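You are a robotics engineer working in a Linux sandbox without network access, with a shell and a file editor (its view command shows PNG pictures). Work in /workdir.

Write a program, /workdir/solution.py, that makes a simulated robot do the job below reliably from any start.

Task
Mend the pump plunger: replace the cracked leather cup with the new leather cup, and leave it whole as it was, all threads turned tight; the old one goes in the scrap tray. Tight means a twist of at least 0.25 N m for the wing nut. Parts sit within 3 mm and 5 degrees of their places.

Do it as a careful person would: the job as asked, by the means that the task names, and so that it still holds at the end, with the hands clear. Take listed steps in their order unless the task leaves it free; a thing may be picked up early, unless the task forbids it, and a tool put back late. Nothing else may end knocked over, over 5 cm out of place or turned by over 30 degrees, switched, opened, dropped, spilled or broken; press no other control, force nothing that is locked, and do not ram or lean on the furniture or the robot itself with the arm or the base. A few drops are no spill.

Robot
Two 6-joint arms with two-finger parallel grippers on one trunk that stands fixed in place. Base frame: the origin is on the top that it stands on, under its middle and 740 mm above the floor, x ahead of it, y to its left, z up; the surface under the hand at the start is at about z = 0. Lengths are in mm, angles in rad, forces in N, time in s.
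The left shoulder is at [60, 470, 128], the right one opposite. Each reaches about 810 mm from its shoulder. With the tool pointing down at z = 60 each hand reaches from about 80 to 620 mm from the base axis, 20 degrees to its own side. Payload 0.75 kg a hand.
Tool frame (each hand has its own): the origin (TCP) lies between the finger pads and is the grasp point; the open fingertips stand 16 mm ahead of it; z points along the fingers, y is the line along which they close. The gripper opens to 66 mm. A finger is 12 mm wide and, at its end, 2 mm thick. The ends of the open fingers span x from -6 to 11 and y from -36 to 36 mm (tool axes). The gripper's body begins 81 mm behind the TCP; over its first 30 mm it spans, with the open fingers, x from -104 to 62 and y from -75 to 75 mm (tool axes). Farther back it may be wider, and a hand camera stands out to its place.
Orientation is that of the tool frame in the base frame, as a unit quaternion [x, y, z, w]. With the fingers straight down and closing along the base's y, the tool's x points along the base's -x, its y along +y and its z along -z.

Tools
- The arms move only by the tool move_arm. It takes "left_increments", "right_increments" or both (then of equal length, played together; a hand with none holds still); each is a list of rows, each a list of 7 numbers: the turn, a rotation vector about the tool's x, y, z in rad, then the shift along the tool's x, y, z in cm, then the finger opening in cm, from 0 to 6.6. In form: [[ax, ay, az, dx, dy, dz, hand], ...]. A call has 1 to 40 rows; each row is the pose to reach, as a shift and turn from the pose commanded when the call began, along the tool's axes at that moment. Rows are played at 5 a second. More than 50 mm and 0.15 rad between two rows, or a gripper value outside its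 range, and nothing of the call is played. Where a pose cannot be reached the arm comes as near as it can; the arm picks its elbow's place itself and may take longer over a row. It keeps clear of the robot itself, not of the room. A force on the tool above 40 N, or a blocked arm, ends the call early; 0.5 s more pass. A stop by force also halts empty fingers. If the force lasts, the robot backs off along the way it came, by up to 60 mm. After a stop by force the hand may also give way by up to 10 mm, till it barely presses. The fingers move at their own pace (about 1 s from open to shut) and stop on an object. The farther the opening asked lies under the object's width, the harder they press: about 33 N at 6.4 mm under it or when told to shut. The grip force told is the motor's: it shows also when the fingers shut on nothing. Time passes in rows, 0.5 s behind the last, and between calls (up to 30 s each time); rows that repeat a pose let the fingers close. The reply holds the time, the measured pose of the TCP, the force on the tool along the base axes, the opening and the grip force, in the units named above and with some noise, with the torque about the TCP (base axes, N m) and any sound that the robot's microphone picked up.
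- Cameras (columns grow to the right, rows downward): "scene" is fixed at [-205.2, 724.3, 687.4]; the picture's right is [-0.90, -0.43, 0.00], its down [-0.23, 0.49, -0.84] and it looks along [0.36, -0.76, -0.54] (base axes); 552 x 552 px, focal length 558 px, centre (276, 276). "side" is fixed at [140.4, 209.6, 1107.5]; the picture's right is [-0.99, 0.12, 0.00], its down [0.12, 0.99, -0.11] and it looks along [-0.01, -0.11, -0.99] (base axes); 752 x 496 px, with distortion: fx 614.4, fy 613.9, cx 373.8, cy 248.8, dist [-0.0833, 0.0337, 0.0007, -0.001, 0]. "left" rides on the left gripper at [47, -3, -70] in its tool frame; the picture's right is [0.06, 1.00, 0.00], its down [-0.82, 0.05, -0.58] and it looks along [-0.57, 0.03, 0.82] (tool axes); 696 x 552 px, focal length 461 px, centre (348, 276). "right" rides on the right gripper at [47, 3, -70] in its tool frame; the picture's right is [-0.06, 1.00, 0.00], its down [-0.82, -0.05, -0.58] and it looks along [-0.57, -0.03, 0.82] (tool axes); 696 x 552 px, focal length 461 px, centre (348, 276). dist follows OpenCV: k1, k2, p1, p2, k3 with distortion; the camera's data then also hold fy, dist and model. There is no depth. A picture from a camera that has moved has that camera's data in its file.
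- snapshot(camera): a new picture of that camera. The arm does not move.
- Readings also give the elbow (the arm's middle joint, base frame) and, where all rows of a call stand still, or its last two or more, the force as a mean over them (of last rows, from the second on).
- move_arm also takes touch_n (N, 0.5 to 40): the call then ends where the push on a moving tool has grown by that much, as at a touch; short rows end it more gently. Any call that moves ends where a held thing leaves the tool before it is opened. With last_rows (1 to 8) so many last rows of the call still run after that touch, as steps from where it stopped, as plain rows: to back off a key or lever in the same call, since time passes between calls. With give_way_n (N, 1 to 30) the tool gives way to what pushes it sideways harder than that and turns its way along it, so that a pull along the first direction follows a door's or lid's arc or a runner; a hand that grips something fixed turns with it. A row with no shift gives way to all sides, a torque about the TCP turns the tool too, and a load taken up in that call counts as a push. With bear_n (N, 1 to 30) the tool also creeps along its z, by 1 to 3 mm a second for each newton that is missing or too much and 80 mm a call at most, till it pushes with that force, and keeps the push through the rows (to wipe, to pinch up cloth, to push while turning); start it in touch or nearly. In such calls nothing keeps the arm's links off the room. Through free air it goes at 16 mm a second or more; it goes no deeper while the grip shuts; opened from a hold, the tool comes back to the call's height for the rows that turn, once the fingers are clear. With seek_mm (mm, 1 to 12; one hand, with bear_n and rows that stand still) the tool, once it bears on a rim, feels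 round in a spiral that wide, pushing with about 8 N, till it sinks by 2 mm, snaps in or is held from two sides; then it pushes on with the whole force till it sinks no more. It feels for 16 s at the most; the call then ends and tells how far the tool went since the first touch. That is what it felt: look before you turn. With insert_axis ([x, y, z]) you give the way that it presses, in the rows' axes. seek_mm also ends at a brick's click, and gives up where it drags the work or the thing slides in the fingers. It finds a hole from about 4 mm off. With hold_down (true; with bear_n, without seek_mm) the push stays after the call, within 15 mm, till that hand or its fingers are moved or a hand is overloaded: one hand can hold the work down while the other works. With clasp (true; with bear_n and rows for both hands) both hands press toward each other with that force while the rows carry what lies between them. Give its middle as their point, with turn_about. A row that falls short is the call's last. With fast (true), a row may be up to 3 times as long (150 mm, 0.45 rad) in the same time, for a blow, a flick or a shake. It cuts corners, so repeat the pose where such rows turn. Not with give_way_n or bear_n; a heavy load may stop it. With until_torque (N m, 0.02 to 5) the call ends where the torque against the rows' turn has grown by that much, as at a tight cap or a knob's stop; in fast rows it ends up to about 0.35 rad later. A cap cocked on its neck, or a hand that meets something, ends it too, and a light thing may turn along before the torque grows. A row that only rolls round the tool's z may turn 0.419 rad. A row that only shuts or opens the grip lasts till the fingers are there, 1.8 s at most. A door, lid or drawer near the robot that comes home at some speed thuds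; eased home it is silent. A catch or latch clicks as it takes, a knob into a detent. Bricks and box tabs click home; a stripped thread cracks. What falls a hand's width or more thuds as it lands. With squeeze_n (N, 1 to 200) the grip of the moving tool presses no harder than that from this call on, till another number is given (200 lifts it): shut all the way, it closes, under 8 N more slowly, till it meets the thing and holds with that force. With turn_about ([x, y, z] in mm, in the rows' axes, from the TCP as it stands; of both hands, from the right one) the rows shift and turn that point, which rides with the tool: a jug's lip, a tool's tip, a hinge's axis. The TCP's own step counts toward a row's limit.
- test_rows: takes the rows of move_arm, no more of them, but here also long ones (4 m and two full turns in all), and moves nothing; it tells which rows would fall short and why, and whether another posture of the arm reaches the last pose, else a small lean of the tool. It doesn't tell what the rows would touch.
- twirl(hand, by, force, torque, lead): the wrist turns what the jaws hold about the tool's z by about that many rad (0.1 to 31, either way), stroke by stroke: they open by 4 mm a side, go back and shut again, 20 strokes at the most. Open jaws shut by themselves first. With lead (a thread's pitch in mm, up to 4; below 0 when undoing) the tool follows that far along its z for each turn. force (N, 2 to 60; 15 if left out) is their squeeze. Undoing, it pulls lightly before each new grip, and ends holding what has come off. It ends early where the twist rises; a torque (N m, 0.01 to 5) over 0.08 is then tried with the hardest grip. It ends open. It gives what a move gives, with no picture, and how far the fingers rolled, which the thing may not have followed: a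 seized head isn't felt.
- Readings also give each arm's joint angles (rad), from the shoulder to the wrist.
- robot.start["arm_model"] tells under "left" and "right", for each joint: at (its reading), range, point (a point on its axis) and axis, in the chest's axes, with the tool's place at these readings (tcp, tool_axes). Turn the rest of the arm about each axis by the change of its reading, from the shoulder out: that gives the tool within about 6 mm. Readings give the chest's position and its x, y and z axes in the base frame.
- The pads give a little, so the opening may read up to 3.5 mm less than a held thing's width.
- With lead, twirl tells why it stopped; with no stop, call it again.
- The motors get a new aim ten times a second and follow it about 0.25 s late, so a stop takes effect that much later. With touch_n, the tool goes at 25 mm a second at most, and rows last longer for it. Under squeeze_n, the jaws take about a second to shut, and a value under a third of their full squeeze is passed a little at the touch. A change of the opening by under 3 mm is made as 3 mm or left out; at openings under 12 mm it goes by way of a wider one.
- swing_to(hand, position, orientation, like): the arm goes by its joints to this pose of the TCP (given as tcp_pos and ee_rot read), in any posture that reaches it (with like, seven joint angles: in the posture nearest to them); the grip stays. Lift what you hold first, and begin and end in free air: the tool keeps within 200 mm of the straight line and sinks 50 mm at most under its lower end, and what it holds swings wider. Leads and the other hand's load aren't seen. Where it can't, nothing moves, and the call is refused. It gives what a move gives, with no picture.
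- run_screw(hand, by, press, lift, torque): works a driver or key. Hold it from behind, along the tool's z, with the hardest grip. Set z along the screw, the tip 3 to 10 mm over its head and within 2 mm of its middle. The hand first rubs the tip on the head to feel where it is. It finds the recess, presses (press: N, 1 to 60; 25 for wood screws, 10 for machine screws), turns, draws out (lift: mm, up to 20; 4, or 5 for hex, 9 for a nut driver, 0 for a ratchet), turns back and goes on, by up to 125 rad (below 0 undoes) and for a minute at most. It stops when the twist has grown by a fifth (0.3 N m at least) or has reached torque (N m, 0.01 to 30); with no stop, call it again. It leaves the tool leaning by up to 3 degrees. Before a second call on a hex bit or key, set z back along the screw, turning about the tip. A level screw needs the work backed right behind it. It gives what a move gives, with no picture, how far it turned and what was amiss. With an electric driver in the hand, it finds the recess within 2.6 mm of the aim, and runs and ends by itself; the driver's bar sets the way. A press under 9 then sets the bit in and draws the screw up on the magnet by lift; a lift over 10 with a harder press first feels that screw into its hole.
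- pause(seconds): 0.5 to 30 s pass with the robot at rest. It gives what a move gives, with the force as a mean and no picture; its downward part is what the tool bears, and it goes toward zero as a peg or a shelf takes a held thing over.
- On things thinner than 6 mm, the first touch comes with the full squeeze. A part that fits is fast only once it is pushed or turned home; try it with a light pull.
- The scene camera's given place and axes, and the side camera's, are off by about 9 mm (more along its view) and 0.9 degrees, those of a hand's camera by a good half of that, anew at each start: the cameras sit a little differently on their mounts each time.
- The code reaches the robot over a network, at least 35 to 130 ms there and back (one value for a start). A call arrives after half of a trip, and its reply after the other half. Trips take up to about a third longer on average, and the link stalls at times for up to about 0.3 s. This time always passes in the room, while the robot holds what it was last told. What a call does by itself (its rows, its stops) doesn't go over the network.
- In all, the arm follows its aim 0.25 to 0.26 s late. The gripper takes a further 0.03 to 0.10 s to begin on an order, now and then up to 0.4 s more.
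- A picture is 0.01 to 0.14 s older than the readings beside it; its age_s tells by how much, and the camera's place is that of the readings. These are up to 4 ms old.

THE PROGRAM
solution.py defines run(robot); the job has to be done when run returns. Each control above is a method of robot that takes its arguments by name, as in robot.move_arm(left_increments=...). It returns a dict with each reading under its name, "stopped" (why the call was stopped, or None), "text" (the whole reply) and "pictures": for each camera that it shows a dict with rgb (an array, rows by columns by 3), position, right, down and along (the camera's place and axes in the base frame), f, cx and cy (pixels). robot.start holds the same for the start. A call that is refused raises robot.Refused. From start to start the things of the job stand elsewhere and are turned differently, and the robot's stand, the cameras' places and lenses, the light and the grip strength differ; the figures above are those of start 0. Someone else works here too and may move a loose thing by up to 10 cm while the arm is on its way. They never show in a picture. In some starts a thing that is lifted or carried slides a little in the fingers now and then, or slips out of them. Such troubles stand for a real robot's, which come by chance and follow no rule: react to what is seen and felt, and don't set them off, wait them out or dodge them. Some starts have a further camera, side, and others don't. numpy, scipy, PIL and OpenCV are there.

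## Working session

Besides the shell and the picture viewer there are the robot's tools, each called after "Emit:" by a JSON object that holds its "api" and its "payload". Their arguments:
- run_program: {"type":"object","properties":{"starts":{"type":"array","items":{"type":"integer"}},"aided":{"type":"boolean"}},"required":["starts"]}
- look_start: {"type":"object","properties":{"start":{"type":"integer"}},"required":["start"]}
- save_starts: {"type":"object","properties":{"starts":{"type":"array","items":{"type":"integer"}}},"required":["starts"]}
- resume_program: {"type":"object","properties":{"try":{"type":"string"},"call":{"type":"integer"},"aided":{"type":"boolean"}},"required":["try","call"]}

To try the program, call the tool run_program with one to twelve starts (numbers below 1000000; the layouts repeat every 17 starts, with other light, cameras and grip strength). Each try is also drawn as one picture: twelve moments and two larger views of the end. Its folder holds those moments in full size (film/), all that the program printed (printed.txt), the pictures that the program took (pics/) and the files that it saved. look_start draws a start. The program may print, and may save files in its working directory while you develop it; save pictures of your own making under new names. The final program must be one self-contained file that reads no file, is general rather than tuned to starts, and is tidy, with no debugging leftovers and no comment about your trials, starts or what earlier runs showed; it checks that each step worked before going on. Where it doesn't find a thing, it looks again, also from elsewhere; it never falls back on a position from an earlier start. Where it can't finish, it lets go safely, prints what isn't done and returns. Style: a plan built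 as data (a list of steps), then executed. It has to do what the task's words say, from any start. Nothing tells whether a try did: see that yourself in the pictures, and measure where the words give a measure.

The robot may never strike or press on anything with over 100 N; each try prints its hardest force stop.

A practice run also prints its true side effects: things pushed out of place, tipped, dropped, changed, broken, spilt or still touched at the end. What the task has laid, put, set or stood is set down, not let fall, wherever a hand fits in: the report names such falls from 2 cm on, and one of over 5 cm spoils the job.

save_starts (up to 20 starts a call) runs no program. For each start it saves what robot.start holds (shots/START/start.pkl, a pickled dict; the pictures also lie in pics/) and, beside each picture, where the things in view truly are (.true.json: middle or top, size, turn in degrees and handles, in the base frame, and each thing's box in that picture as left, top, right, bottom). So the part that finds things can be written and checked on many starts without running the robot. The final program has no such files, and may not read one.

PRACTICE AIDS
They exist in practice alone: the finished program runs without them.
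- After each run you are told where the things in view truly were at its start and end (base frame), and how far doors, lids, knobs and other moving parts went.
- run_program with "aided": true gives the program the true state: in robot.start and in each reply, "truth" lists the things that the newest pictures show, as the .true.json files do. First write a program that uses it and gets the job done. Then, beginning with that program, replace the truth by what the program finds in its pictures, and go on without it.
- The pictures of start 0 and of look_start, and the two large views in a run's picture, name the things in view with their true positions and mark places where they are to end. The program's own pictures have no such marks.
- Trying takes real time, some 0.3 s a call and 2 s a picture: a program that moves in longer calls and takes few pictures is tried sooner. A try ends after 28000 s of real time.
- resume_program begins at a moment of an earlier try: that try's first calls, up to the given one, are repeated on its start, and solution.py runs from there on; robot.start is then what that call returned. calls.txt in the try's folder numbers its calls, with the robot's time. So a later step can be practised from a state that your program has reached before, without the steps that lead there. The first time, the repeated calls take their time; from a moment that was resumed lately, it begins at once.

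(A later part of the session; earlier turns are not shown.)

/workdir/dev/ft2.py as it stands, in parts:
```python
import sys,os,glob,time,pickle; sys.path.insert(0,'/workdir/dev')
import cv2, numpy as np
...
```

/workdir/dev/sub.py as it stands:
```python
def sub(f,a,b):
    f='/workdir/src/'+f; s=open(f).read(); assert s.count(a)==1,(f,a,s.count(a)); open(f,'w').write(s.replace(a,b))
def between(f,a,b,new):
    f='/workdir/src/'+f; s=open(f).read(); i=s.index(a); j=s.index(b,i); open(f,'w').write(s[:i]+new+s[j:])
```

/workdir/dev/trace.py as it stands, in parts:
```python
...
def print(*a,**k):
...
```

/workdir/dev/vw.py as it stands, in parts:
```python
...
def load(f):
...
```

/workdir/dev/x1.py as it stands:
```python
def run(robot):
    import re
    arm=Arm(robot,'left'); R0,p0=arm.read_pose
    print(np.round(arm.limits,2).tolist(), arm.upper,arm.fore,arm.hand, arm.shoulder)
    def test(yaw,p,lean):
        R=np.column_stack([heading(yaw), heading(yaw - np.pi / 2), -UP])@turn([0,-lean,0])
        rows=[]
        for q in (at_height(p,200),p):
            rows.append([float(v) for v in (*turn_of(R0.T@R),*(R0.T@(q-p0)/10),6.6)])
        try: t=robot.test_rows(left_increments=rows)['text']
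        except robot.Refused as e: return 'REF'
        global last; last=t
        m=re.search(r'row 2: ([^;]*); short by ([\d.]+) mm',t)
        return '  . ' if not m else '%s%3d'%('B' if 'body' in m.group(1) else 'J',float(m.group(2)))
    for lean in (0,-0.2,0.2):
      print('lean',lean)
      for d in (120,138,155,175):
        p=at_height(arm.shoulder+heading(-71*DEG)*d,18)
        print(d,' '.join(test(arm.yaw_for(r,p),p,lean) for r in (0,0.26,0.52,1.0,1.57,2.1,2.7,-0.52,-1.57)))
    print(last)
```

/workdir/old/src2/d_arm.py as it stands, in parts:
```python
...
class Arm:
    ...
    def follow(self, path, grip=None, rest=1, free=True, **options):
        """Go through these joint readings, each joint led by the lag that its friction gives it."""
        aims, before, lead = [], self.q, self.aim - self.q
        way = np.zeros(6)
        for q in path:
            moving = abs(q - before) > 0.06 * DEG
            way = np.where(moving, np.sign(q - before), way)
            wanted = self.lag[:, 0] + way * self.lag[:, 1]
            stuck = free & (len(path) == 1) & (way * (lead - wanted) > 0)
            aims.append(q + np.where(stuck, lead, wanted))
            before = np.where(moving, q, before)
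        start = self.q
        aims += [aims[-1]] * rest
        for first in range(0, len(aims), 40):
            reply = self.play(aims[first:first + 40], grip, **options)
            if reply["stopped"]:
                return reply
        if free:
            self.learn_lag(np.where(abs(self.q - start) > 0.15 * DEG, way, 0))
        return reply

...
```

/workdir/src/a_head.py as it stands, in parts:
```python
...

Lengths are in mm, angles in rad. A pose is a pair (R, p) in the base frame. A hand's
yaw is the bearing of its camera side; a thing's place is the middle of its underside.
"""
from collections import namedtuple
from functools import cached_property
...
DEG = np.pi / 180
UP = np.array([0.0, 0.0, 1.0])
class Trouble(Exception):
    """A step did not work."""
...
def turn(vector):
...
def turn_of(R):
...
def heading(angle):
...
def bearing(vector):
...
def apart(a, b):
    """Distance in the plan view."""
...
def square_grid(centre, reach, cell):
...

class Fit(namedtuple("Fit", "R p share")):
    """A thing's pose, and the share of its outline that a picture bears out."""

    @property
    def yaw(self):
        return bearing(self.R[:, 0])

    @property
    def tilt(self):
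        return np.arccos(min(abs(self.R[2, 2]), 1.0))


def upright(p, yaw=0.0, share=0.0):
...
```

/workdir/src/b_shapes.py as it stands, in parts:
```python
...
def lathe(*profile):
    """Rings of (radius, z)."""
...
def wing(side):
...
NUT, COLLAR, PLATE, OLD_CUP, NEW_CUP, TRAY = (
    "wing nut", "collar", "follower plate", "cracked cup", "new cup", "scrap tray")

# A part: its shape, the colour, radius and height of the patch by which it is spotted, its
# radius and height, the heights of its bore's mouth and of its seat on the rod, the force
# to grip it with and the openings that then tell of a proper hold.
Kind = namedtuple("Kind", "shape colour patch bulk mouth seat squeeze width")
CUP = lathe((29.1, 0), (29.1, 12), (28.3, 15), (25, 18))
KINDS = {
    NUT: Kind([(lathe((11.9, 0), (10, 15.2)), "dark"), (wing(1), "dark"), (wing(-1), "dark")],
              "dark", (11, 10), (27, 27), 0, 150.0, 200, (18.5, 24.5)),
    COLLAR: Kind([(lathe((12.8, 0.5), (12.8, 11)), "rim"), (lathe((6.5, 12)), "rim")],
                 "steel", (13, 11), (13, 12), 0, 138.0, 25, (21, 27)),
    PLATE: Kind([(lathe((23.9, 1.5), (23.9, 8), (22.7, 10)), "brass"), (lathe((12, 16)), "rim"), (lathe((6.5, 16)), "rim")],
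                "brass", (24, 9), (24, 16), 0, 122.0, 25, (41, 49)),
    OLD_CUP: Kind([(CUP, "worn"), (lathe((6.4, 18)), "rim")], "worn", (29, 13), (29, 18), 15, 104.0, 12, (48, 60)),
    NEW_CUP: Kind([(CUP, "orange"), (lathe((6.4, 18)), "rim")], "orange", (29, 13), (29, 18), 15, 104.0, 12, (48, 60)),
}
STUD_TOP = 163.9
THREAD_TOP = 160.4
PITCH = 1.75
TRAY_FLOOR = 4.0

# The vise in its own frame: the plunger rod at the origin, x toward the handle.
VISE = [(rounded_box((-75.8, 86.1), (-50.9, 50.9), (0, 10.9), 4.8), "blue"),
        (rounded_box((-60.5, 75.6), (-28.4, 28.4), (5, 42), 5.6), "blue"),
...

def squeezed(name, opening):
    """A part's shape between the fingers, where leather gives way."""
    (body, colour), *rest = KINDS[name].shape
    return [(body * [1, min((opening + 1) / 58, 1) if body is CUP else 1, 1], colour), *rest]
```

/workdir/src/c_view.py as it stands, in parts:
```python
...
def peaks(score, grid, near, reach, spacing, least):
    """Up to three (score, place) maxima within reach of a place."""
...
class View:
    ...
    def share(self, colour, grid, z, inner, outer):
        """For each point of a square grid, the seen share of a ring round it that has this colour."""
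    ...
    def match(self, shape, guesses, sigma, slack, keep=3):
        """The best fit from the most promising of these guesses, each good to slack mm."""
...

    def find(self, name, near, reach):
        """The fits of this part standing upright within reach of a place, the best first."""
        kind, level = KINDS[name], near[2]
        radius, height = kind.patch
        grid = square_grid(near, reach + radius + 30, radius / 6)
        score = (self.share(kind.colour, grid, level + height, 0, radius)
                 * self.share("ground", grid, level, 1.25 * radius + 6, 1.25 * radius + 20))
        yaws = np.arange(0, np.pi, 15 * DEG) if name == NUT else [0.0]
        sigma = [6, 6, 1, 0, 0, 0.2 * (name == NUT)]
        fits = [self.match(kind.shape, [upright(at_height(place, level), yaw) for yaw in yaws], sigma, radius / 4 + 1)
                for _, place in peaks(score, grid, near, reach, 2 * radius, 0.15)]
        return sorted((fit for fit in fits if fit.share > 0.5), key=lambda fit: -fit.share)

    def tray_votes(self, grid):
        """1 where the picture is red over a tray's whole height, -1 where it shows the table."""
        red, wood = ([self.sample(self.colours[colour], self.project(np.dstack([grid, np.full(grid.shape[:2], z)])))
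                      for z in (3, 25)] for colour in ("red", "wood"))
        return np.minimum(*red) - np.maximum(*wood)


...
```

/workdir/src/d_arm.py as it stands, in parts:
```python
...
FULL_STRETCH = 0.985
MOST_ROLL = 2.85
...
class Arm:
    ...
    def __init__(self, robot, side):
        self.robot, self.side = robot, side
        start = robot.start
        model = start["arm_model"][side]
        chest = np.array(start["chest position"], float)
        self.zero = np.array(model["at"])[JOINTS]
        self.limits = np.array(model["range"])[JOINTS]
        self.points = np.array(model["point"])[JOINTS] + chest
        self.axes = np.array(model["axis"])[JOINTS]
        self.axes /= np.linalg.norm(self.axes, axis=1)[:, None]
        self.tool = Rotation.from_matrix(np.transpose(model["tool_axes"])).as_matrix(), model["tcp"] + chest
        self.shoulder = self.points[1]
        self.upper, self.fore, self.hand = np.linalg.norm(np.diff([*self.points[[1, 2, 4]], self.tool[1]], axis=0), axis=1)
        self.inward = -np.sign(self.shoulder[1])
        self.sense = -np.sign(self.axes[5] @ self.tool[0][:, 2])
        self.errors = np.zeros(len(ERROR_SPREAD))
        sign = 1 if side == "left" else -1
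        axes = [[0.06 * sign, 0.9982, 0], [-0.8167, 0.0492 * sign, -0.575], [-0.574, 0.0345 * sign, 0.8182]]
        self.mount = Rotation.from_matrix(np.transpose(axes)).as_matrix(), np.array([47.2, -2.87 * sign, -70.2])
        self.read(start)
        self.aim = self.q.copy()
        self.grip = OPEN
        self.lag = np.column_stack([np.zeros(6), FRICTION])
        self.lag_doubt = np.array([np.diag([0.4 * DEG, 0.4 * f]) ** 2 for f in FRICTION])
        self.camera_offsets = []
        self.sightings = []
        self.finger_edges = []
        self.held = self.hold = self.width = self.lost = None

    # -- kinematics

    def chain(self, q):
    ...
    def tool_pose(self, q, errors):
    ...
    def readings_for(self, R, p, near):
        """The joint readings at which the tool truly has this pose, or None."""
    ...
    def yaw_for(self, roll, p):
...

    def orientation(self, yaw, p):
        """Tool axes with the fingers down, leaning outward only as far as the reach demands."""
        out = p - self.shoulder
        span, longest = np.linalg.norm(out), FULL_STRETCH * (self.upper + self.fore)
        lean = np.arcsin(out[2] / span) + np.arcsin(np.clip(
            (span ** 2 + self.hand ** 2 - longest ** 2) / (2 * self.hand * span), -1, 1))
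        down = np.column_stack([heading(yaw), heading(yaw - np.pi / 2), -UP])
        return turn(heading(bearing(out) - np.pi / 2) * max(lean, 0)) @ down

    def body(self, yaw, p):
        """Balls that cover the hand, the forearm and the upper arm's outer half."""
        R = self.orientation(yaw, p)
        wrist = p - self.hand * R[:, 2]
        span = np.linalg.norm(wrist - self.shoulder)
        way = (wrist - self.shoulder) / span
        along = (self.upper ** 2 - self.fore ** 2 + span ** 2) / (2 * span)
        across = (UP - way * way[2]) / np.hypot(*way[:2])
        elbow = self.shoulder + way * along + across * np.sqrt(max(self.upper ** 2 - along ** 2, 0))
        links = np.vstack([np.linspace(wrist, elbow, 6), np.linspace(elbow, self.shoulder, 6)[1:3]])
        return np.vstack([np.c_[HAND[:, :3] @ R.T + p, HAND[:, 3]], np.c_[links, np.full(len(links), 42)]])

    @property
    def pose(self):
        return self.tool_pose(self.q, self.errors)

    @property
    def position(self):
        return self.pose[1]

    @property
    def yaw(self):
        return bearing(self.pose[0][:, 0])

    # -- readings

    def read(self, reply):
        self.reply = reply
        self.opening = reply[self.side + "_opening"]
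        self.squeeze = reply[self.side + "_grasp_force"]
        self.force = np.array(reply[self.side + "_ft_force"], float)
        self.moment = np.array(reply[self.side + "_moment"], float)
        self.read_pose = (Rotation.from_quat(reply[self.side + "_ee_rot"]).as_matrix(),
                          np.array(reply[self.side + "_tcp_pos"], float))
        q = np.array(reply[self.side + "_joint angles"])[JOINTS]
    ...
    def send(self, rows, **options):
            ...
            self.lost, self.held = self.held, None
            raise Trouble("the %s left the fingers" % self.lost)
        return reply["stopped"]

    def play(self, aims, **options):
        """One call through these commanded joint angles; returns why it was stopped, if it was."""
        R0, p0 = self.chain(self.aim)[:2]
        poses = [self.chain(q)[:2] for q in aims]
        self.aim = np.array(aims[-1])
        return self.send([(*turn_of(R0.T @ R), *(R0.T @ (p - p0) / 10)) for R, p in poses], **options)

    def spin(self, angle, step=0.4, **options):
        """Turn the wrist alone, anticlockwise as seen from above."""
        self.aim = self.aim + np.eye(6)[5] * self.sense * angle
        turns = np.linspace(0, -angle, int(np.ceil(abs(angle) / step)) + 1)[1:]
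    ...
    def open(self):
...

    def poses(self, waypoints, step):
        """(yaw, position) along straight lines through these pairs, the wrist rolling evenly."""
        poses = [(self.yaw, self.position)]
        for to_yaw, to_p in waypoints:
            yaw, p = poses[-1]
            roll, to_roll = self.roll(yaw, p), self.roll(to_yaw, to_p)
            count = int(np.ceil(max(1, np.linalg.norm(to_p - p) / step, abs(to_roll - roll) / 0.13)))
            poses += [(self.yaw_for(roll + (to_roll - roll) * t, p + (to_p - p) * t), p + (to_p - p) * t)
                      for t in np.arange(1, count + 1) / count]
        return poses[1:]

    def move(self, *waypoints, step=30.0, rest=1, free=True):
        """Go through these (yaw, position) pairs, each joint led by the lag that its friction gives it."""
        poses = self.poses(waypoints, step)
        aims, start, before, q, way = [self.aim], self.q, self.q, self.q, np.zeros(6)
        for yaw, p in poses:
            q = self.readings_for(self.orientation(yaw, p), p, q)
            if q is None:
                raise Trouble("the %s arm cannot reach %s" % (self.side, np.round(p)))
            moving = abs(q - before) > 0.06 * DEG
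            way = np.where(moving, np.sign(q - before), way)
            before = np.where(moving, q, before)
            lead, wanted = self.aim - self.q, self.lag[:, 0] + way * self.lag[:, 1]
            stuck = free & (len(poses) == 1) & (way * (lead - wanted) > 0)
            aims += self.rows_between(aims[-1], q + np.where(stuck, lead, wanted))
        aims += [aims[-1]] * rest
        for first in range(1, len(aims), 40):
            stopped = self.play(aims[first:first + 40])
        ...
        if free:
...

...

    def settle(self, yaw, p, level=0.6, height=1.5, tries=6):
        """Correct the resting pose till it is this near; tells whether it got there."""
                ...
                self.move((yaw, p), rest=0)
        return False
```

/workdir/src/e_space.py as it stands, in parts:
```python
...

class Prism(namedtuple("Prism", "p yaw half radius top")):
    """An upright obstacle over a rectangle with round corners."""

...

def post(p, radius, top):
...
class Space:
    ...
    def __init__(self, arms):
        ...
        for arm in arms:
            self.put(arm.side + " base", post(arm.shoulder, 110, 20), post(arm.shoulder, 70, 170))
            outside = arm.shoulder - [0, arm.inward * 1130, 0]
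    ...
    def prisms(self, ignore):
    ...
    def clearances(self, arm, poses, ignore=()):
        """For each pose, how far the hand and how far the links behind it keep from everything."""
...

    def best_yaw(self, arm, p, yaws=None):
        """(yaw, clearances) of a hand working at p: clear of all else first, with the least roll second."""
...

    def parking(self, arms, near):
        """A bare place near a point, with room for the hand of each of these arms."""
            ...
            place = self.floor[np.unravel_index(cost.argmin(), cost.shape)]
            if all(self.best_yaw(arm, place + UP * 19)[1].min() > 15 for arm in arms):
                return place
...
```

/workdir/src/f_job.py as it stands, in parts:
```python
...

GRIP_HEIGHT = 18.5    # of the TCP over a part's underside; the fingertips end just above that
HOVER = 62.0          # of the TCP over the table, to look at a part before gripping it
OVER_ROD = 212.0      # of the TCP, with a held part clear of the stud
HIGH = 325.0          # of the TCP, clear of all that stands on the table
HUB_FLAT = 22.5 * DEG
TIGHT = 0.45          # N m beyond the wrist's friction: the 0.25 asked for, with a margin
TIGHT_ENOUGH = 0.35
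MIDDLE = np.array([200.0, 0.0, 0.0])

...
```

Emit:
{"api": "run_program", "payload": {"starts": [2], "aided": true}}

```text
start 2: the program ran to its end; ended at 10 s after 108 calls; force stops 0; side effects: none; picture: runs/023_start2/film.png
truly, at the start (base frame, mm): new leather cup middle [105.0, 339.0, 9.0], turned -173.0 degrees; follower plate middle [160.0, 100.0, 130.0], turned 90.0 degrees; spacer collar middle [160.0, 100.0, 144.0], turned 90.0 degrees; wing nut middle [160.0, 100.0, 163.0], turned 90.0 degrees; cracked leather cup middle [160.0, 100.0, 113.0], turned 90.0 degrees; scrap top [206.0, -122.0, 4.0], turned 53.0 degrees
truly, at the end (base frame, mm): new leather cup middle [105.0, 339.0, 9.0], turned -173.0 degrees; follower plate middle [160.0, 100.0, 130.0], turned 90.0 degrees; spacer collar middle [160.0, 100.0, 144.0], turned 90.0 degrees; wing nut middle [160.0, 100.0, 163.0], turned 90.0 degrees; cracked leather cup middle [160.0, 100.0, 113.0], turned 90.0 degrees; scrap top [206.0, -122.0, 4.0], turned 53.0 degrees
[[-3.05, 3.05], [-1.82, 1.22], [0.03, 3.11], [-3.05, 3.05], [-1.83, 2.2], [-3.05, 3.05]] 305.90104609170595 299.9708985885131 199.71895253080012 [ 60.  470.  128.1]
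lean 0
120 B 50 B 84 B 84 B 87 B 89 B 89 B 79 B 87 B 87
138   .  B 26 B 61 B 83 B 82 B 70 B 43 B 50 B 80
155   .    .  B 23 B 47 B 47 B 38   .    .  B 44
175   .    .    .    .    .    .    .    .    . 
lean -0.2
120 B 15 B 82 B 84 B 87 B 90 B 90 B 78 B 86 B 87
138   .    .  B 53 B 82 B 77 B 71 B 54 B 28 B 79
155   .    .    .  B 39 B 51 B 45 B 31   .  B 42
175   .    .    .    .    .    .    .    .    . 
lean 0.2
120 B 60 B 82 B 86 B 86 B 92 B 92 B 86 B 88 B 89
138 B 25 B 41 B 64 B 83 B 82 B 69   .  B 58 B 79
155 B 11 B 13 B 35 B 53 B 44 B 30   .  B 33 B 48
175   .    .    .    .    .    .    .    .    . 
every row is in reach
```

```bash
cd /workdir && python3 - <<'E'
import pickle
rec=pickle.load(open('runs/019_start2/rec.pkl','rb'))
r=rec[165][2]; print({k:(v if k not in('text','truth','pictures') else '...') for k,v in r.items()}); print(r['text'][-900:])
E
grep -h "out of reach" runs/0*/out.txt | sed 's/.*approached as far as the arm can//' | sed 's/[0-9.]\+/N/g' | sort | uniq -c | sort -rn | head; grep -l "out of reach" runs/0*/out.txt
```

```text
{'stopped': None, 'text': '...', 'clock': 288.6, 'left_tcp_pos': [112.9, 339.3, 70.6], 'left_ee_rot': [0.364, 0.931, 0.015, 0.012], 'left_ft_force': [-1.4, 0.3, 3.0], 'left_moment': [0.13, -0.01, 0.0], 'left_opening': 65.5, 'left_grasp_force': 0.0, 'left_joint angles': [1.241, -0.614, 0.0, 2.662, -0.044, 1.103, 0.515], 'left_elbow': [19.9, 588.0, 407.0], 'left hand out of reach, approached as far as the arm can': "row 16 (row 16: the arm would meet the robot's body; short by 9.0 mm and 0.0 rad)", 'right_tcp_pos': [222.3, -296.7, 328.7], 'right_ee_rot': [-0.427, 0.904, 0.032, -0.001], 'right_ft_force': [2.8, 2.5, 2.2], 'right_moment': [0.01, -0.1, -0.02], 'right_opening': 66.1, 'right_grasp_force': 0.0, 'right_joint angles':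 [0.766, -0.36, 0.0, 1.597, 0.065, 1.887, -0.096], 'right_elbow': [24.0, -505.0, 430.0], "left joints allow a turn about the tool's z of": [0.873, 0.0], 'chest position': [-0.0, 0.0, 128.1], 'chest axes': [[1.0, 0.0, 0.0], [0.0, 1.0, 0.0], [0.0, 0.0, 1.0]], 'stops so far': '1, the hardest at 52 N', 'truth': '...', 'pictures': '...'}
12.9, 339.3, 70.6]
left_ee_rot: [0.364, 0.931, 0.015, 0.012]
left_ft_force: [-1.4, 0.3, 3.0]
left_moment: [0.13, -0.01, 0.0]
left_opening: 65.5
left_grasp_force: 0.0
left_joint angles: [1.241, -0.614, 0.0, 2.662, -0.044, 1.103, 0.515]
left_elbow: [19.9, 588.0, 407.0]
left hand out of reach, approached as far as the arm can: row 16 (row 16: the arm would meet the robot's body; short by 9.0 mm and 0.0 rad)
right_tcp_pos: [222.3, -296.7, 328.7]
right_ee_rot: [-0.427, 0.904, 0.032, -0.001]
right_ft_force: [2.8, 2.5, 2.2]
right_moment: [0.01, -0.1, -0.02]
right_opening: 66.1
right_grasp_force: 0.0
right_joint angles: [0.766, -0.36, 0.0, 1.597, 0.065, 1.887, -0.096]
right_elbow: [24.0, -505.0, 430.0]
left joints allow a turn about the tool's z of: [0.873, 0.0]
chest position: [-0.0, 0.0, 128.1]
chest axes: [[1.0, 0.0, 0.0], [0.0, 1.0, 0.0], [0.0, 0.0, 1.0]]
stops so far: 1, the hardest at 52 N
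     10 : row N (row N: joint N at its end (N is at the shoulder); short by N mm and N rad)
      8 : row N (row N: the arm would meet the robot's body; short by N mm and N rad)
      2 : row N (row N: the arm can't take that pose from this posture; short by N mm and N rad)|stops so far: N, the hardest at N N
      2 : row N (row N: the arm can't take that pose from this posture; short by N mm and N rad)
runs/008_start0/out.txt
runs/019_start2/out.txt
runs/019_start6/out.txt
runs/019_start7/out.txt
```

```bash
cd /workdir && awk '/#77-78 set_down/{f=1} f' runs/019_start16/out.txt | grep -v " park \| able " | head -32 | cut -c1-210; echo; awk '/#100-101 set_down/{f=1} f' runs/019_start8/out.txt | grep -v " park \| able " | head -40 | cut -c1-210
```

```text
#77-78 set_down [R, [  70. -120.    0.]] TROUBLE the wing nut left the fingers
PRINT Trying to lay the wing nut aside: the wing nut left the fingers.
#78-79 recover [] -> None  
#81-81 spot [wing nut, [view, view], [  69.29 -121.48    0.  ], 200] -> Fit([225.76 -95.99   0.01] yaw 22 tilt 0.0 sh 0.73)   TRUE [73.0, -122.0] z0.0 yaw -160.0 tilt 0
#83-83 spot [wing nut, [view, view], [225.76 -95.99   0.  ], 200] -> Fit([256.86 -67.44  -0.01] yaw 23 tilt 0.0 sh 0.71)   TRUE [73.0, -122.0] z0.0 yaw -160.0 tilt 0
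#85-85 spot [wing nut, [view, view], [256.86 -67.44   0.  ], 200] -> Fit([ 200.91 -108.8     0.06] yaw 136 tilt 0.0 sh 0.79)   TRUE [73.0, -122.0] z0.0 yaw -160.0 tilt 0
#87-87 spot [wing nut, [view, view], [ 200.91 -108.8     0.  ], 200] -> None   TRUE [73.0, -122.0] z0.0 yaw -160.0 tilt 0
#87-87 spot [wing nut, [view, view], [200.   0.   0.], 750] -> Fit([ -42.13 -428.71   -0.08] yaw 143 tilt 0.0 sh 0.57)   TRUE [73.0, -122.0] z0.0 yaw -160.0 tilt 0
#89-89 spot [wing nut, [view, view], [ -42.13 -428.71    0.  ], 200] -> None   TRUE [73.0, -122.0] z0.0 yaw -160.0 tilt 0
#89-89 spot [wing nut, [view, view], [200.   0.   0.], 750] -> None   TRUE [73.0, -122.0] z0.0 yaw -160.0 tilt 0
#89   route right via [ -13. -219.  240.] to [ -95. -317.  240.] roll 2.79 gaps 38..27..31 stretch 0.63
#89-90 face [R, [ -42.13 -428.71    0.  ], 0, 240] -> None [ -94.2 -320.7  243.8] roll 2.79 F[-2.  2.  2.] Mz -0.05 op 66.0 
#91-91 spot [wing nut, [view], [ -42.13 -428.71    0.  ], 200] -> None   TRUE [73.0, -122.0] z0.0 yaw -160.0 tilt 0
#91-91 spot [wing nut, [view], [200.   0.   0.], 750] -> None   TRUE [73.0, -122.0] z0.0 yaw -160.0 tilt 0
#91   route right via [-100. -322.  243.] to [-106. -323.  240.] roll 2.84 gaps 29..29..36 stretch 0.63
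#91-92 face [R, [ -42.13 -428.71    0.  ], 2.10, 240] -> None [-107.4 -321.5  237.1] roll 2.84 F[ 0. -0.  3.] Mz -0.01 op 66.0 
#93-93 spot [wing nut, [view], [ -42.13 -428.71    0.  ], 200] -> None   TRUE [73.0, -122.0] z0.0 yaw -160.0 tilt 0
#93-93 spot [wing nut, [view], [200.   0.   0.], 750] -> None   TRUE [73.0, -122.0] z0.0 yaw -160.0 tilt 0
#93   route right via [-130. -402.  240.] to [-153. -483.  240.] roll -2.75 gaps 38..36..36 stretch 0.62
#93-93 face [R, [ -42.13 -428.71    0.  ], -2.10, 240] TROUBLE the right arm cannot reach [-145. -454.  240.]
PRINT Trying to lay the wing nut aside: the right arm cannot reach [-145. -454.  240.].
#93-93 recover [] -> None  
#95-95 spot [wing nut, [view, view], [ -42.13 -428.71    0.  ], 200] -> None   TRUE [73.0, -122.0] z0.0 yaw -160.0 tilt 0
#95-95 spot [wing nut, [view, view], [200.   0.   0.], 750] -> Fit([  70.65 -122.62   -0.1 ] yaw 21 tilt 0.0 sh 0.81)   TRUE [73.0, -122.0] z0.0 yaw -160.0 tilt 0
#95   route right via [ -18. -222.  325.] to [  71. -123.   62.] roll 1.57 gaps 39..19..19 stretch 0.61
#97-97 spot [wing nut, [view], [  70.65 -122.62   -0.1 ], 120] -> Fit([  69.47 -121.08    0.02] yaw 20 tilt 0.0 sh 0.97)   TRUE [73.0, -122.0] z0.0 yaw -160.0 tilt 0
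#97-101 reach_down [R, -0.04, [  69.47 -121.08   18.52]] -> None [  69.9 -121.1   18.5] roll 1.56 F[ 0.  4. -1.] Mz -0.04 op 66.0 
#101-102 grip [R, wing nut] -> None [  70.2 -122.2   18.2] roll 1.56 F[-0.  2. -0.] Mz -0.02 op 21.4 
#102-103 lift [R, wing nut, Fit([  69.47 -121.08    0.02] yaw 20 tilt 0.0 sh 0.97)] -> None [  70.4 -122.6   61.9] roll 1.57 F[-0. -1. -6.] Mz 0.00 op 21.4 Fit([-0.85 -0.   18.21] yaw -22 tilt 0.3 sh 1.00)
#103-103 parking [[R], [181.41 -40.73   0.  ]] -> [  70. -120.    0.]  
#103   route right via [  70. -121.   62.] to [  70. -120.   62.] roll 1.57 gaps 39..37..37 stretch 0.62
#105-105 sight_hold [view] -> None [  70.6 -119.8   62.5] roll 1.57 F[ 0. -6. -0.] Mz 0.02 op 21.4 Fit([-0.81  0.04 18.3 ] yaw -23 tilt 1.1 sh 0.97) TRUE [73.0, -121.0] z44.0 yaw -160.0 tilt 0

#100-101 set_down [R, [ 160. -260.    0.]] TROUBLE the collar left the fingers
PRINT Trying to lay the collar aside: the collar left the fingers.
#101-102 recover [] -> None  
#104-104 spot [collar, [view, view], [ 159.65 -262.1     0.  ], 200] -> Fit([ 141.26 -143.3    -0.15] yaw 0 tilt 0.0 sh 0.68)   TRUE [91.0, -306.0] z0.0 yaw 98.0 tilt 0
#104   route right via [ 230. -190.  130.] to [ 141. -143.   62.] roll -1.57 gaps 2..-2..-2 stretch 0.60
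#106-106 spot [collar, [view], [ 141.26 -143.3    -0.15], 120] -> None   TRUE [91.0, -306.0] z0.0 yaw 98.0 tilt 0
#108-108 spot [collar, [view, view], [ 141.26 -143.3     0.  ], 200] -> Fit([  93.18 -301.49   -0.1 ] yaw 0 tilt 0.0 sh 0.59)   TRUE [91.0, -306.0] z0.0 yaw 98.0 tilt 0
#110-110 spot [collar, [view, view], [  93.18 -301.49    0.  ], 200] -> None   TRUE [91.0, -306.0] z0.0 yaw 98.0 tilt 0
#110-110 spot [collar, [view, view], [200.   0.   0.], 750] -> None   TRUE [91.0, -306.0] z0.0 yaw 98.0 tilt 0
#110   route right via [ 179. -219.  240.] to [ 217. -297.  240.] roll 2.34 gaps 10..6..39 stretch 0.64
#110-111 face [R, [  93.18 -301.49    0.  ], 0, 240] -> None [ 216.  -296.2  238.7] roll 2.34 F[3. 4. 1.] Mz -0.05 op 66.0 
#112-112 spot [collar, [view], [  93.18 -301.49    0.  ], 200] -> None   TRUE [91.0, -306.0] z0.0 yaw 98.0 tilt 0
#112-112 spot [collar, [view], [200.   0.   0.], 750] -> None   TRUE [91.0, -306.0] z0.0 yaw 98.0 tilt 0
#112   route right via [ 213. -278.  240.] to [ 210. -261.  240.] roll 2.53 gaps 39..39..53 stretch 0.67
#112-113 face [R, [  93.18 -301.49    0.  ], 2.10, 240] -> None [ 208.9 -260.4  238.3] roll 2.52 F[-3. -3. -2.] Mz -0.03 op 66.0 
#114-114 spot [collar, [view], [  93.18 -301.49    0.  ], 200] -> None   TRUE [91.0, -306.0] z0.0 yaw 98.0 tilt 0
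#114-114 spot [collar, [view], [200.   0.   0.], 750] -> None   TRUE [91.0, -306.0] z0.0 yaw 98.0 tilt 0
#114   route right via [ 193. -236.  240.] to [ 178. -211.  240.] roll 2.82 gaps 53..46..46 stretch 0.70
#114-115 face [R, [  93.18 -301.49    0.  ], -2.10, 240] -> None [ 175.  -209.   239.8] roll 2.80 F[-2. -4. -3.] Mz -0.03 op 66.0 
#116-116 spot [collar, [view], [  93.18 -301.49    0.  ], 200] -> None   TRUE [91.0, -306.0] z0.0 yaw 98.0 tilt 0
#116-116 spot [collar, [view], [200.   0.   0.], 750] -> None   TRUE [91.0, -306.0] z0.0 yaw 98.0 tilt 0
#116   route right via [ 203. -255.  325.] to [ 230. -300.  325.] roll 0.00 gaps 50..50..56 stretch 0.77
#118   route left via [360. 288. 340.] to [260. 123. 340.] roll 0.00 gaps 45..45..82 stretch 0.95
#120-120 spot [collar, [view], [  93.18 -301.49    0.  ], 200] -> None   TRUE [91.0, -306.0] z0.0 yaw 98.0 tilt 0
#120-120 spot [collar, [view], [200.   0.   0.], 750] -> None   TRUE [91.0, -306.0] z0.0 yaw 98.0 tilt 0
#120   route left via [260. 122. 340.] to [260. 123. 340.] roll 1.30 gaps 81..81..82 stretch 0.95
#122-122 spot [collar, [view], [  93.18 -301.49    0.  ], 200] -> None   TRUE [91.0, -306.0] z0.0 yaw 98.0 tilt 0
#122-122 spot [collar, [view], [200.   0.   0.], 750] -> None   TRUE [91.0, -306.0] z0.0 yaw 98.0 tilt 0
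#122   route left via [262. 123. 340.] to [260. 123. 340.] roll 2.60 gaps 81..81..82 stretch 0.95
#124-124 spot [collar, [view], [  93.18 -301.49    0.  ], 200] -> None   TRUE [91.0, -306.0] z0.0 yaw 98.0 tilt 0
#124-124 spot [collar, [view], [200.   0.   0.], 750] -> None   TRUE [91.0, -306.0] z0.0 yaw 98.0 tilt 0
#124   route left via [261. 123. 340.] to [260. 123. 340.] roll -1.30 gaps 82..82..82 stretch 0.95
#126-126 spot [collar, [view], [  93.18 -301.49    0.  ], 200] -> Fit([ 128.97 -310.21   -0.22] yaw 0 tilt 0.0 sh 0.82)   TRUE [91.0, -306.0] z0.0 yaw 98.0 tilt 0
#126   route left via [246. 213. 340.] to [230. 300. 325.] roll 0.00 gaps 82..56..56 stretch 0.77
#127   route right via [ 179. -305.  325.] to [ 129. -310.   62.] roll -2.36 gaps 56..-27..16 stretch 0.36
#129-129 spot [collar, [view], [ 128.97 -310.21   -0.22], 120] -> None   TRUE [91.0, -306.0] z0.0 yaw 98.0 tilt 0
#131-131 spot [collar, [view, view], [ 128.97 -310.21    0.  ], 200] -> Fit([ 158.78 -170.47    0.05] yaw -0 tilt 0.0 sh 0.57)   TRUE [91.0, -306.0] z0.0 yaw 98.0 tilt 0
#133-133 spot [collar, [view, view], [ 158.78 -170.47    0.  ], 200] -> Fit([ 198.58 -197.28   -0.2 ] yaw 0 tilt 0.0 sh 0.68)   TRUE [91.0, -306.0] z0.0 yaw 98.0 tilt 0
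PRINT Trying to lay the collar aside: the collar is not where it seemed to be.
#133-133 recover [] -> None  
```

```bash
cd /workdir && grep -h "out of reach" runs/019_start6/out.txt runs/019_start7/out.txt -B1 | cut -c1-260; python3 dev/pm.py 019_start8 3 0.8 103 104 112 114 116 129
```

```text
#332-333 spin [-0.01] -> None rod+[  0.   -0.1 175.1] roll 0.10 F[-0. -1.  5.] Mz 0.49 op 53.7 
#334 move_arm t=534.9 left hand out of reach, approached as far as the arm can: row 1 (row 1: the arm can't take that pose from this posture; short by 0.0 mm and 0.052 rad)
--
#311-312 spin [-0.01] -> None rod+[ -0.3   0.8 177.2] roll 0.50 F[ 2.  3. -2.] Mz 0.49 op 53.7 
#313 move_arm t=530.5 right hand out of reach, approached as far as the arm can: row 1 (row 1: the arm can't take that pose from this posture; short by 0.0 mm and 0.052 rad)
```

View /workdir/v/m.png

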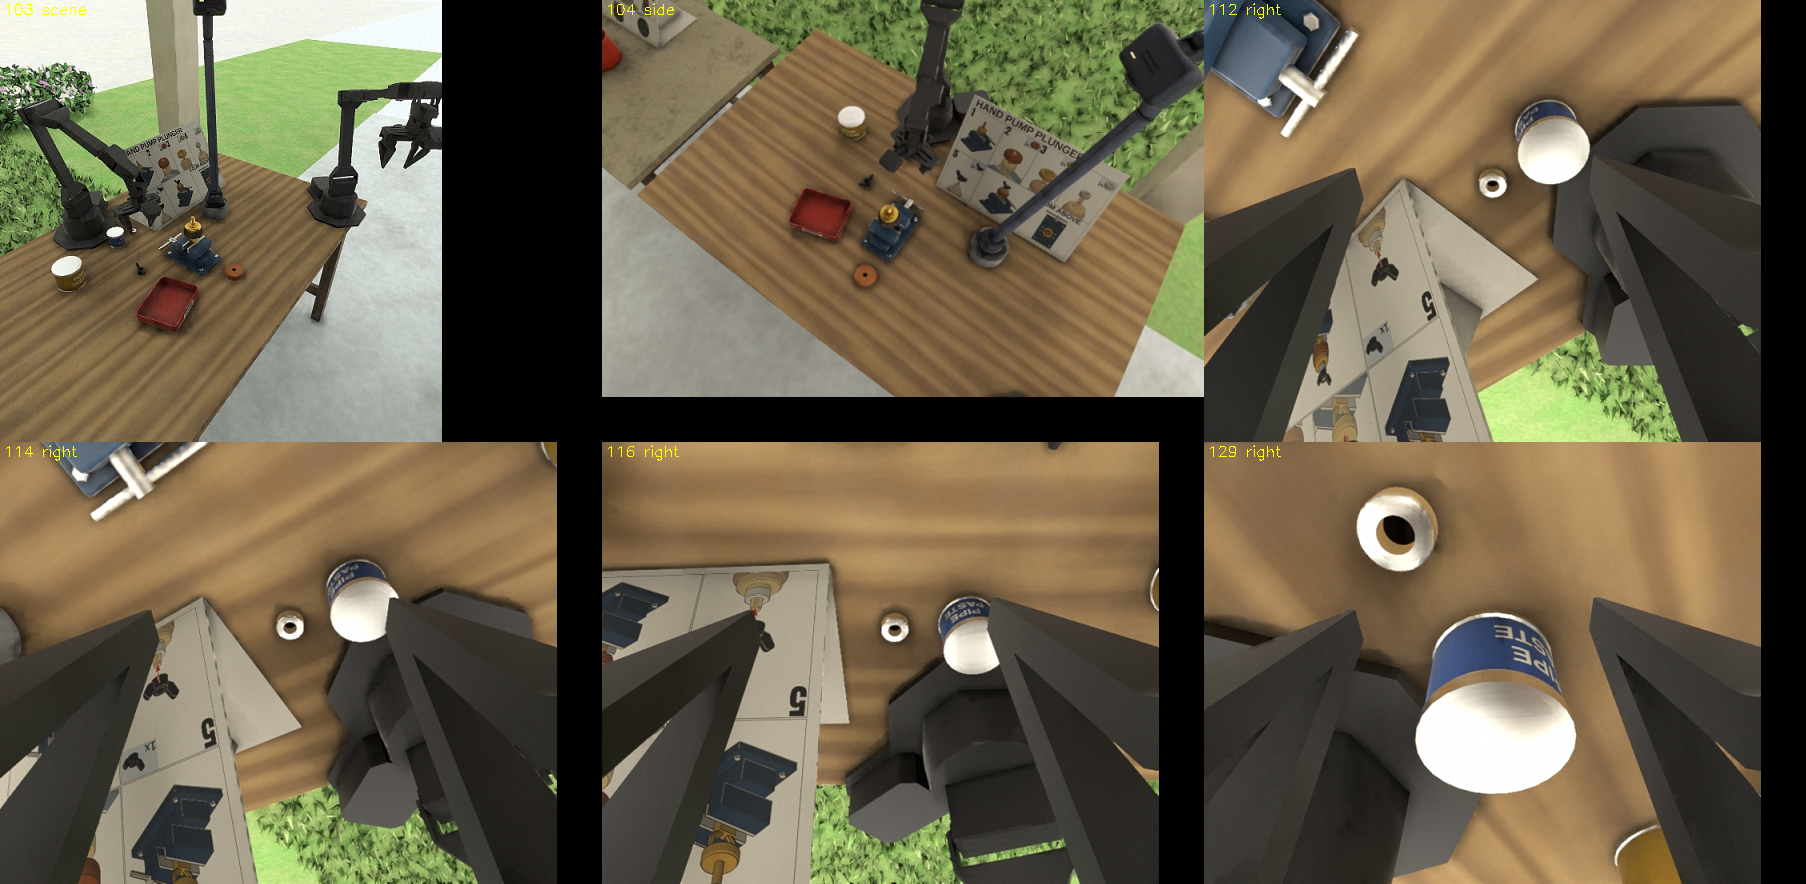

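```bash
cd /workdir && cat > /tmp/e.py <<'E'
import sys; sys.path.insert(0,'/workdir/dev')
from sub import *
# ---- head
sub('a_head.py','''Lengths are in mm, angles in rad. A pose is a pair (R, p) in the base frame. A hand's
yaw is the bearing of its camera side; a thing's place is the middle of its underside.
''','''Lengths are in mm, angles in rad, and places in the base frame. A thing's place is the
middle of its underside as it stands upright.
''')
sub('a_head.py','''class Fit(namedtuple''','''# A hand's pose: the bearing of its camera side, its TCP, and how far it leans to that side.
Pose = namedtuple("Pose", "yaw p lean", defaults=[0.0])


class Fit(namedtuple''')
# ---- shapes
between('b_shapes.py','# A part: its shape','STUD_TOP =','''# A part: its shape, the colour, radius and height of the patch by which it is spotted, its
# radius and height, the heights of its bore's mouth and of its seat on the rod, the force
# to grip it with, the openings that then tell of a proper hold, and the ways it can lie
# on its side, as a tilt and a turn about its own axis in degrees.
Kind = namedtuple("Kind", "shape colour patch bulk mouth seat squeeze width sides")
CUP = lathe((29.1, 0), (29.1, 12), (28.3, 15), (25, 18))
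KINDS = {
    NUT: Kind([(lathe((11.9, 0), (10, 15.2)), "dark"), (wing(1), "dark"), (wing(-1), "dark")],
              "dark", (11, 10), (27, 27), 0, 150.0, 200, (18.5, 24.5), [(100, -17), (100, 17)]),
    COLLAR: Kind([(lathe((12.8, 0.5), (12.8, 11)), "rim"), (lathe((6.5, 12)), "rim")],
                 "steel", (13, 11), (13, 12), 0, 138.0, 25, (21, 27), [(90, 0)]),
    PLATE: Kind([(lathe((23.9, 1.5), (23.9, 8), (22.7, 10)), "brass"),
                 (lathe((12, 16)), "rim"), (lathe((6.5, 16)), "rim")],
                "brass", (24, 9), (24, 16), 0, 122.0, 25, (41, 49), []),
    OLD_CUP: Kind([(CUP, "worn"), (lathe((6.4, 18)), "rim")],
                  "worn", (29, 13), (29, 18), 15, 104.0, 12, (48, 60), []),
    NEW_CUP: Kind([(CUP, "orange"), (lathe((6.4, 18)), "rim")],
                  "orange", (29, 13), (29, 18), 15, 104.0, 12, (48, 60), []),
}
WING_TIPS = 19.4      # their height on the nut
WING_SPAN = (47, 57)
''')
sub('b_shapes.py','''def squeezed(name, opening):''','''def lowest(shape, R):
    """How far the shape reaches below its origin when it is turned so."""
    return -min((points @ R[2]).min() for points, _ in shape)


def lies(name, place, side=None):
    """Poses of a part at rest over a place, upright or on this side, and turned all ways."""
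    kind = KINDS[name]
    if side is None:
        return [upright(place, yaw) for yaw in np.arange(0, 180 if name == NUT else 1, 15) * DEG]
    tipped = turn([side[0] * DEG, 0, 0]) @ turn(UP * side[1] * DEG)
    turns = [turn(UP * yaw) @ tipped for yaw in np.arange(0, 360, 15) * DEG]
    return [Fit(R, at_height(place - R[:, 2] * kind.patch[1], place[2] + lowest(kind.shape, R)), 0.0) for R in turns]


def squeezed(name, opening):''')
# ---- view
between('c_view.py','    def find(self, name, near, reach):','    def tray_votes','''    def find(self, name, near, reach):
        """The fits of this part within reach of a place, and on that level."""
        kind, level = KINDS[name], near[2]
        radius, height = kind.patch
        grid = square_grid(near, reach + radius + 30, radius / 6)
        score = (self.share(kind.colour, grid, level + height, 0, radius)
                 * self.share("ground", grid, level, 1.25 * radius + 6, 1.25 * radius + 20))
        fits = []
        for _, place in peaks(score, grid, near, reach, 2 * radius, 0.15):
            for side in (None, *kind.sides):
                sigma = [6, 6, 1, 0.1, 0.1, 0.2] if side else [6, 6, 1, 0, 0, 0.2 * (name == NUT)]
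                fit = self.match(kind.shape, lies(name, at_height(place, level), side), sigma, radius / 4 + 1)
                fits.append(fit._replace(share=fit.share - 0.1 * bool(side)))
        return [fit for fit in fits if fit.share > 0.5]

''')
# ---- arm
between('d_arm.py','    def orientation(self, yaw, p):','        wrist = p - self.hand','''    def orientation(self, yaw, p, lean=0.0):
        """The tool's axes in a pose; beyond its lean, the hand points outward as far as the reach demands."""
        out = p - self.shoulder
        span, longest = np.linalg.norm(out), FULL_STRETCH * (self.upper + self.fore)
        outward = np.arcsin(out[2] / span) + np.arcsin(np.clip(
            (span ** 2 + self.hand ** 2 - longest ** 2) / (2 * self.hand * span), -1, 1))
        down = np.column_stack([heading(yaw), heading(yaw - np.pi / 2), -UP])
        return turn(heading(bearing(out) - np.pi / 2) * max(outward, 0)) @ down @ turn([0, -lean, 0])

    def body(self, yaw, p, lean=0.0):
        """Balls that cover the hand, the forearm and the upper arm's outer half."""
        R = self.orientation(yaw, p, lean)
''')
between('d_arm.py','''    @property
    def pose(self):''','    # -- readings','''    @property
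    def frame(self):
        return self.tool_pose(self.q, self.errors)

    @property
    def position(self):
        return self.frame[1]

    @property
    def yaw(self):
        return bearing(self.frame[0][:, 1]) + np.pi / 2

    @property
    def pose(self):
        R, p = self.frame
        return Pose(self.yaw, p, -turn_of(self.orientation(self.yaw, p).T @ R)[1])

''')
sub('d_arm.py','''        self.held = self.hold = self.width = self.lost = None
''','''        self.held = self.hold = self.width = self.lost = None
        self.astray = False
''')
sub('d_arm.py','''            raise Trouble("the %s left the fingers" % self.lost)
        return reply["stopped"]
''','''            raise Trouble("the %s left the fingers" % self.lost)
        if any(float(length) > 2 for length in re.findall(r"short by ([\\d.]+) mm", reply["text"])):
            self.aim, self.astray = self.q + self.lag[:, 0], True
            raise Trouble("the %s arm fell short of its aim" % self.side)
        return reply["stopped"]

    def swing_to_aim(self):
        """After falling short, make the commanded pose a known one again."""
        R, p = self.chain(self.aim)[:2]
        self.astray = False
        self.read(self.robot.swing_to(hand=self.side, position=p.tolist(), like=np.insert(self.aim, 2, 0).tolist(),
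                                      orientation=Rotation.from_matrix(R).as_quat().tolist()))
''')
sub('a_head.py','from collections import','import re\nfrom collections import')
between('d_arm.py','    def poses(self, waypoints, step):','            moving = abs(q - before)','''    def poses(self, waypoints, step):
        """Poses along straight lines through these, the wrist rolling evenly."""
        poses = [self.pose]
        for goal in waypoints:
            ends = [np.r_[self.roll(yaw, p), lean, p] for yaw, p, lean in (poses[-1], Pose(*goal))]
            change = ends[1] - ends[0]
            count = int(np.ceil(max(1, np.linalg.norm(change[2:]) / step, np.linalg.norm(change[:2]) / 0.13)))
            poses += [Pose(self.yaw_for(x[0], x[2:]), x[2:], x[1]) for x in np.linspace(*ends, count + 1)[1:]]
        return poses[1:]

    def path(self, waypoints, step):
        """The joint readings along the way through these poses, or None if it leaves the arm's reach."""
        path = [self.q]
        for pose in self.poses(waypoints, step):
            path.append(self.readings_for(self.orientation(*pose), pose.p, path[-1]))
            if path[-1] is None:
                return None
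        return path[1:]

    def move(self, *waypoints, step=30.0, rest=1, free=True):
        """Go through these poses, each joint led by the lag that its friction gives it."""
        path = self.path(waypoints, step)
        if path is None:
            raise Trouble("the %s arm cannot reach %s" % (self.side, np.round(waypoints[-1][1])))
        aims, start, before, way = [self.aim], self.q, self.q, np.zeros(6)
        for q in path:
''')
sub('d_arm.py','(len(poses) == 1)','(len(path) == 1)')
between('d_arm.py','    def settle(self, yaw, p,','        return False','''    def settle(self, pose, level=0.6, height=1.5, tries=6):
        """Correct the resting pose till it is this near.""" 
        for _ in range(tries):
            if apart(self.position, pose.p) > level or abs(self.position[2] - pose.p[2]) > height:
                self.move(pose, rest=0)
''')
sub('d_arm.py','''near.""" \n''','''near."""\n''')
sub('d_arm.py','''                self.move(pose, rest=0)
        return False
''','''                self.move(pose, rest=0)
''')
sub('a_head.py','''# A hand's pose: the bearing of its camera side, its TCP, and how far it leans to that side.
Pose = namedtuple("Pose", "yaw p lean", defaults=[0.0])
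''','''class Pose(namedtuple("Pose", "yaw p lean", defaults=[0.0])):
    """A hand's pose: the bearing of its camera side, its TCP, and how far it leans to that side."""

    def raised(self, by):
        return self._replace(p=self.p + UP * by)

    def at_height(self, z):
        return self._replace(p=at_height(self.p, z))
''')
# ---- space
sub('e_space.py','post(arm.shoulder, 70, 170))','post(arm.shoulder, 92, 170))')
between('e_space.py','    def best_yaw(self, arm, p, yaws=None):','    def parking(','''    def rank(self, arm, poses, costs=0.0):
        """These poses for working at one place, each with its clearance: roomy ones with little roll first."""
        here = [name for name, prisms in self.things.items()
                if name in (TRAY, "vise", *KINDS) and prisms[0].gaps(at_height(poses[0].p, 0)) <= 0]
        gaps = self.clearances(arm, poses, here + self.arms)
        rolls = np.array([abs(arm.roll(pose.yaw, pose.p)) for pose in poses])
        slants = np.array([abs(arm.orientation(*pose)[2, 1]) for pose in poses])
        room = np.minimum(gaps[:, 0], 30) + 10 * np.minimum(gaps[:, 0], 0)
        order = np.argsort(costs - room + 3 * rolls + 200 * slants + 1e4 * (rolls > MOST_ROLL))
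        return [(poses[i], gaps[i].min()) for i in order]

    def best_pose(self, arm, p):
        """(pose, clearance) of an upright hand at p."""
        return self.rank(arm, [Pose(arm.yaw_for(roll, p), p) for roll in ROLLS])[0]

    def route(self, arm, goal):
        """Waypoints up, across and down to the goal: the shortest way that keeps clear; None if there is none."""
        start = arm.pose
        roll = (arm.roll(start.yaw, start.p) + arm.roll(goal.yaw, goal.p)) / 2
        across = heading(bearing(goal.p - start.p) + np.pi / 2)
        routes = []
        for level in sorted({max(start.p[2], goal.p[2], z) for z in (130 * (apart(start.p, goal.p) > 40), 220, 325)}):
            for aside in (0, 80, -80, 170, -170):
                middle = at_height((start.p + goal.p) / 2 + aside * across, level)
                waypoints = [start.at_height(level), Pose(arm.yaw_for(roll, middle), middle, (start.lean + goal.lean) / 2),
                             goal.at_height(level), goal]
                poses = [start] + arm.poses(waypoints, 25)
                gaps = self.clearances(arm, poses)
                steps = np.linalg.norm(np.diff([pose.p for pose in poses], axis=0), axis=1)
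                gone = np.r_[0, np.cumsum(steps)][:, None]
                wanted = np.minimum(30, np.minimum(gaps[0] + gone / 3, gaps[-1] + (gone[-1] - gone) / 3))
                strain = max(arm.strain(pose.p) for pose in poses)
                routes.append((steps.sum() + 40 * (wanted - gaps).max(0).sum() + 5 * strain, waypoints))
        routes.sort(key=lambda route: route[0])
        return next((waypoints for cost, waypoints in routes if cost < routes[0][0] + 600 and arm.path(waypoints, 40)), None)

    def lookout(self, arm, near):
        """A place high over the table, near a point, where the hand has room to turn all round."""
        places = self.floor[::4, ::4].reshape(-1, 3) + UP * HIGH
        room = self.gaps(np.c_[places + UP * 112, np.full(len(places), 115)], self.arms)
        costs = [apart(p, near) + 5 * arm.strain(p) for p in places] - 10 * np.minimum(room, 30)
        return places[costs.argmin()]

''')
sub('e_space.py','self.best_yaw(arm, place + UP * 19)[1].min() > 15','self.best_pose(arm, place + UP * GRIP_HEIGHT)[1] > 15')
sub('e_space.py','''class Prism(''','''GRIP_HEIGHT = 18.5    # of the TCP over a part's underside; the fingertips end just above that
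HOVER = 62.0          # of the TCP over the table, to look at a part before gripping it
OVER_ROD = 212.0      # of the TCP, with a held part clear of the stud
HIGH = 325.0          # of the TCP, clear of all that stands on the table
ROLLS = np.arange(-165, 166, 15) * DEG


class Prism(''')
between('f_job.py','GRIP_HEIGHT = 18.5','HUB_FLAT','')
E
python3 /tmp/e.py && grep -n "best_yaw\|settle(\|travel(\|\.pose\b" src/f_job.py | cut -c1-150
```

```text
35:        gaps = {arm: self.space.best_yaw(arm, p)[1].min() for arm in arms or [self.nearest(p)]}
39:    def travel(self, arm, yaw, goal):
51:            self.travel(arm, arm.yaw_for(0, home), home)
76:        self.travel(arm, *poses[np.argmax(3 * room - costs)])
88:                    self.camera_poses[name] = view.pose
90:                view.pose = self.camera_poses[name]
108:                    self.travel(self.make_way(arm), arm.yaw_for(roll, p), p)
135:            view.pose = arm.camera_pose(view.q, arm.errors)
148:            view.pose = arm.camera_pose(view.q, arm.errors)
191:        self.travel(arm, yaw, at_height(self.vise.p + heading(yaw) * (-24 if arm.held else 10), OVER_ROD))
223:        arm.settle(yaw, above, height=3)
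227:        arm.settle(yaw, p, level=0.8, tries=4)
236:        R, p = arm.pose
251:            yaw, (gap, _) = self.space.best_yaw(arm, place.p + UP * GRIP_HEIGHT, flats if name == NUT else None)
254:                self.travel(arm, yaw, place.p + UP * HOVER)
268:        yaw = self.space.best_yaw(arm, place + UP * GRIP_HEIGHT)[0]
269:        self.travel(arm, yaw, place + UP * HOVER)
297:            yaw = self.space.best_yaw(arm, seat + UP * GRIP_HEIGHT)[0]
334:        arm.settle(yaw, mouth_at(STUD_TOP + 5), level=0.4, tries=8)
360:        arm.settle(yaw, self.hub(height), level=1.5, height=2.2, tries=3)
420:        yaw = self.space.best_yaw(arm, tray.p + UP * GRIP_HEIGHT)[0]
421:        self.travel(arm, yaw, tray.p + UP * (HOVER + 30))
438:            yaw = self.space.best_yaw(arm, seat + UP * GRIP_HEIGHT)[0]
```

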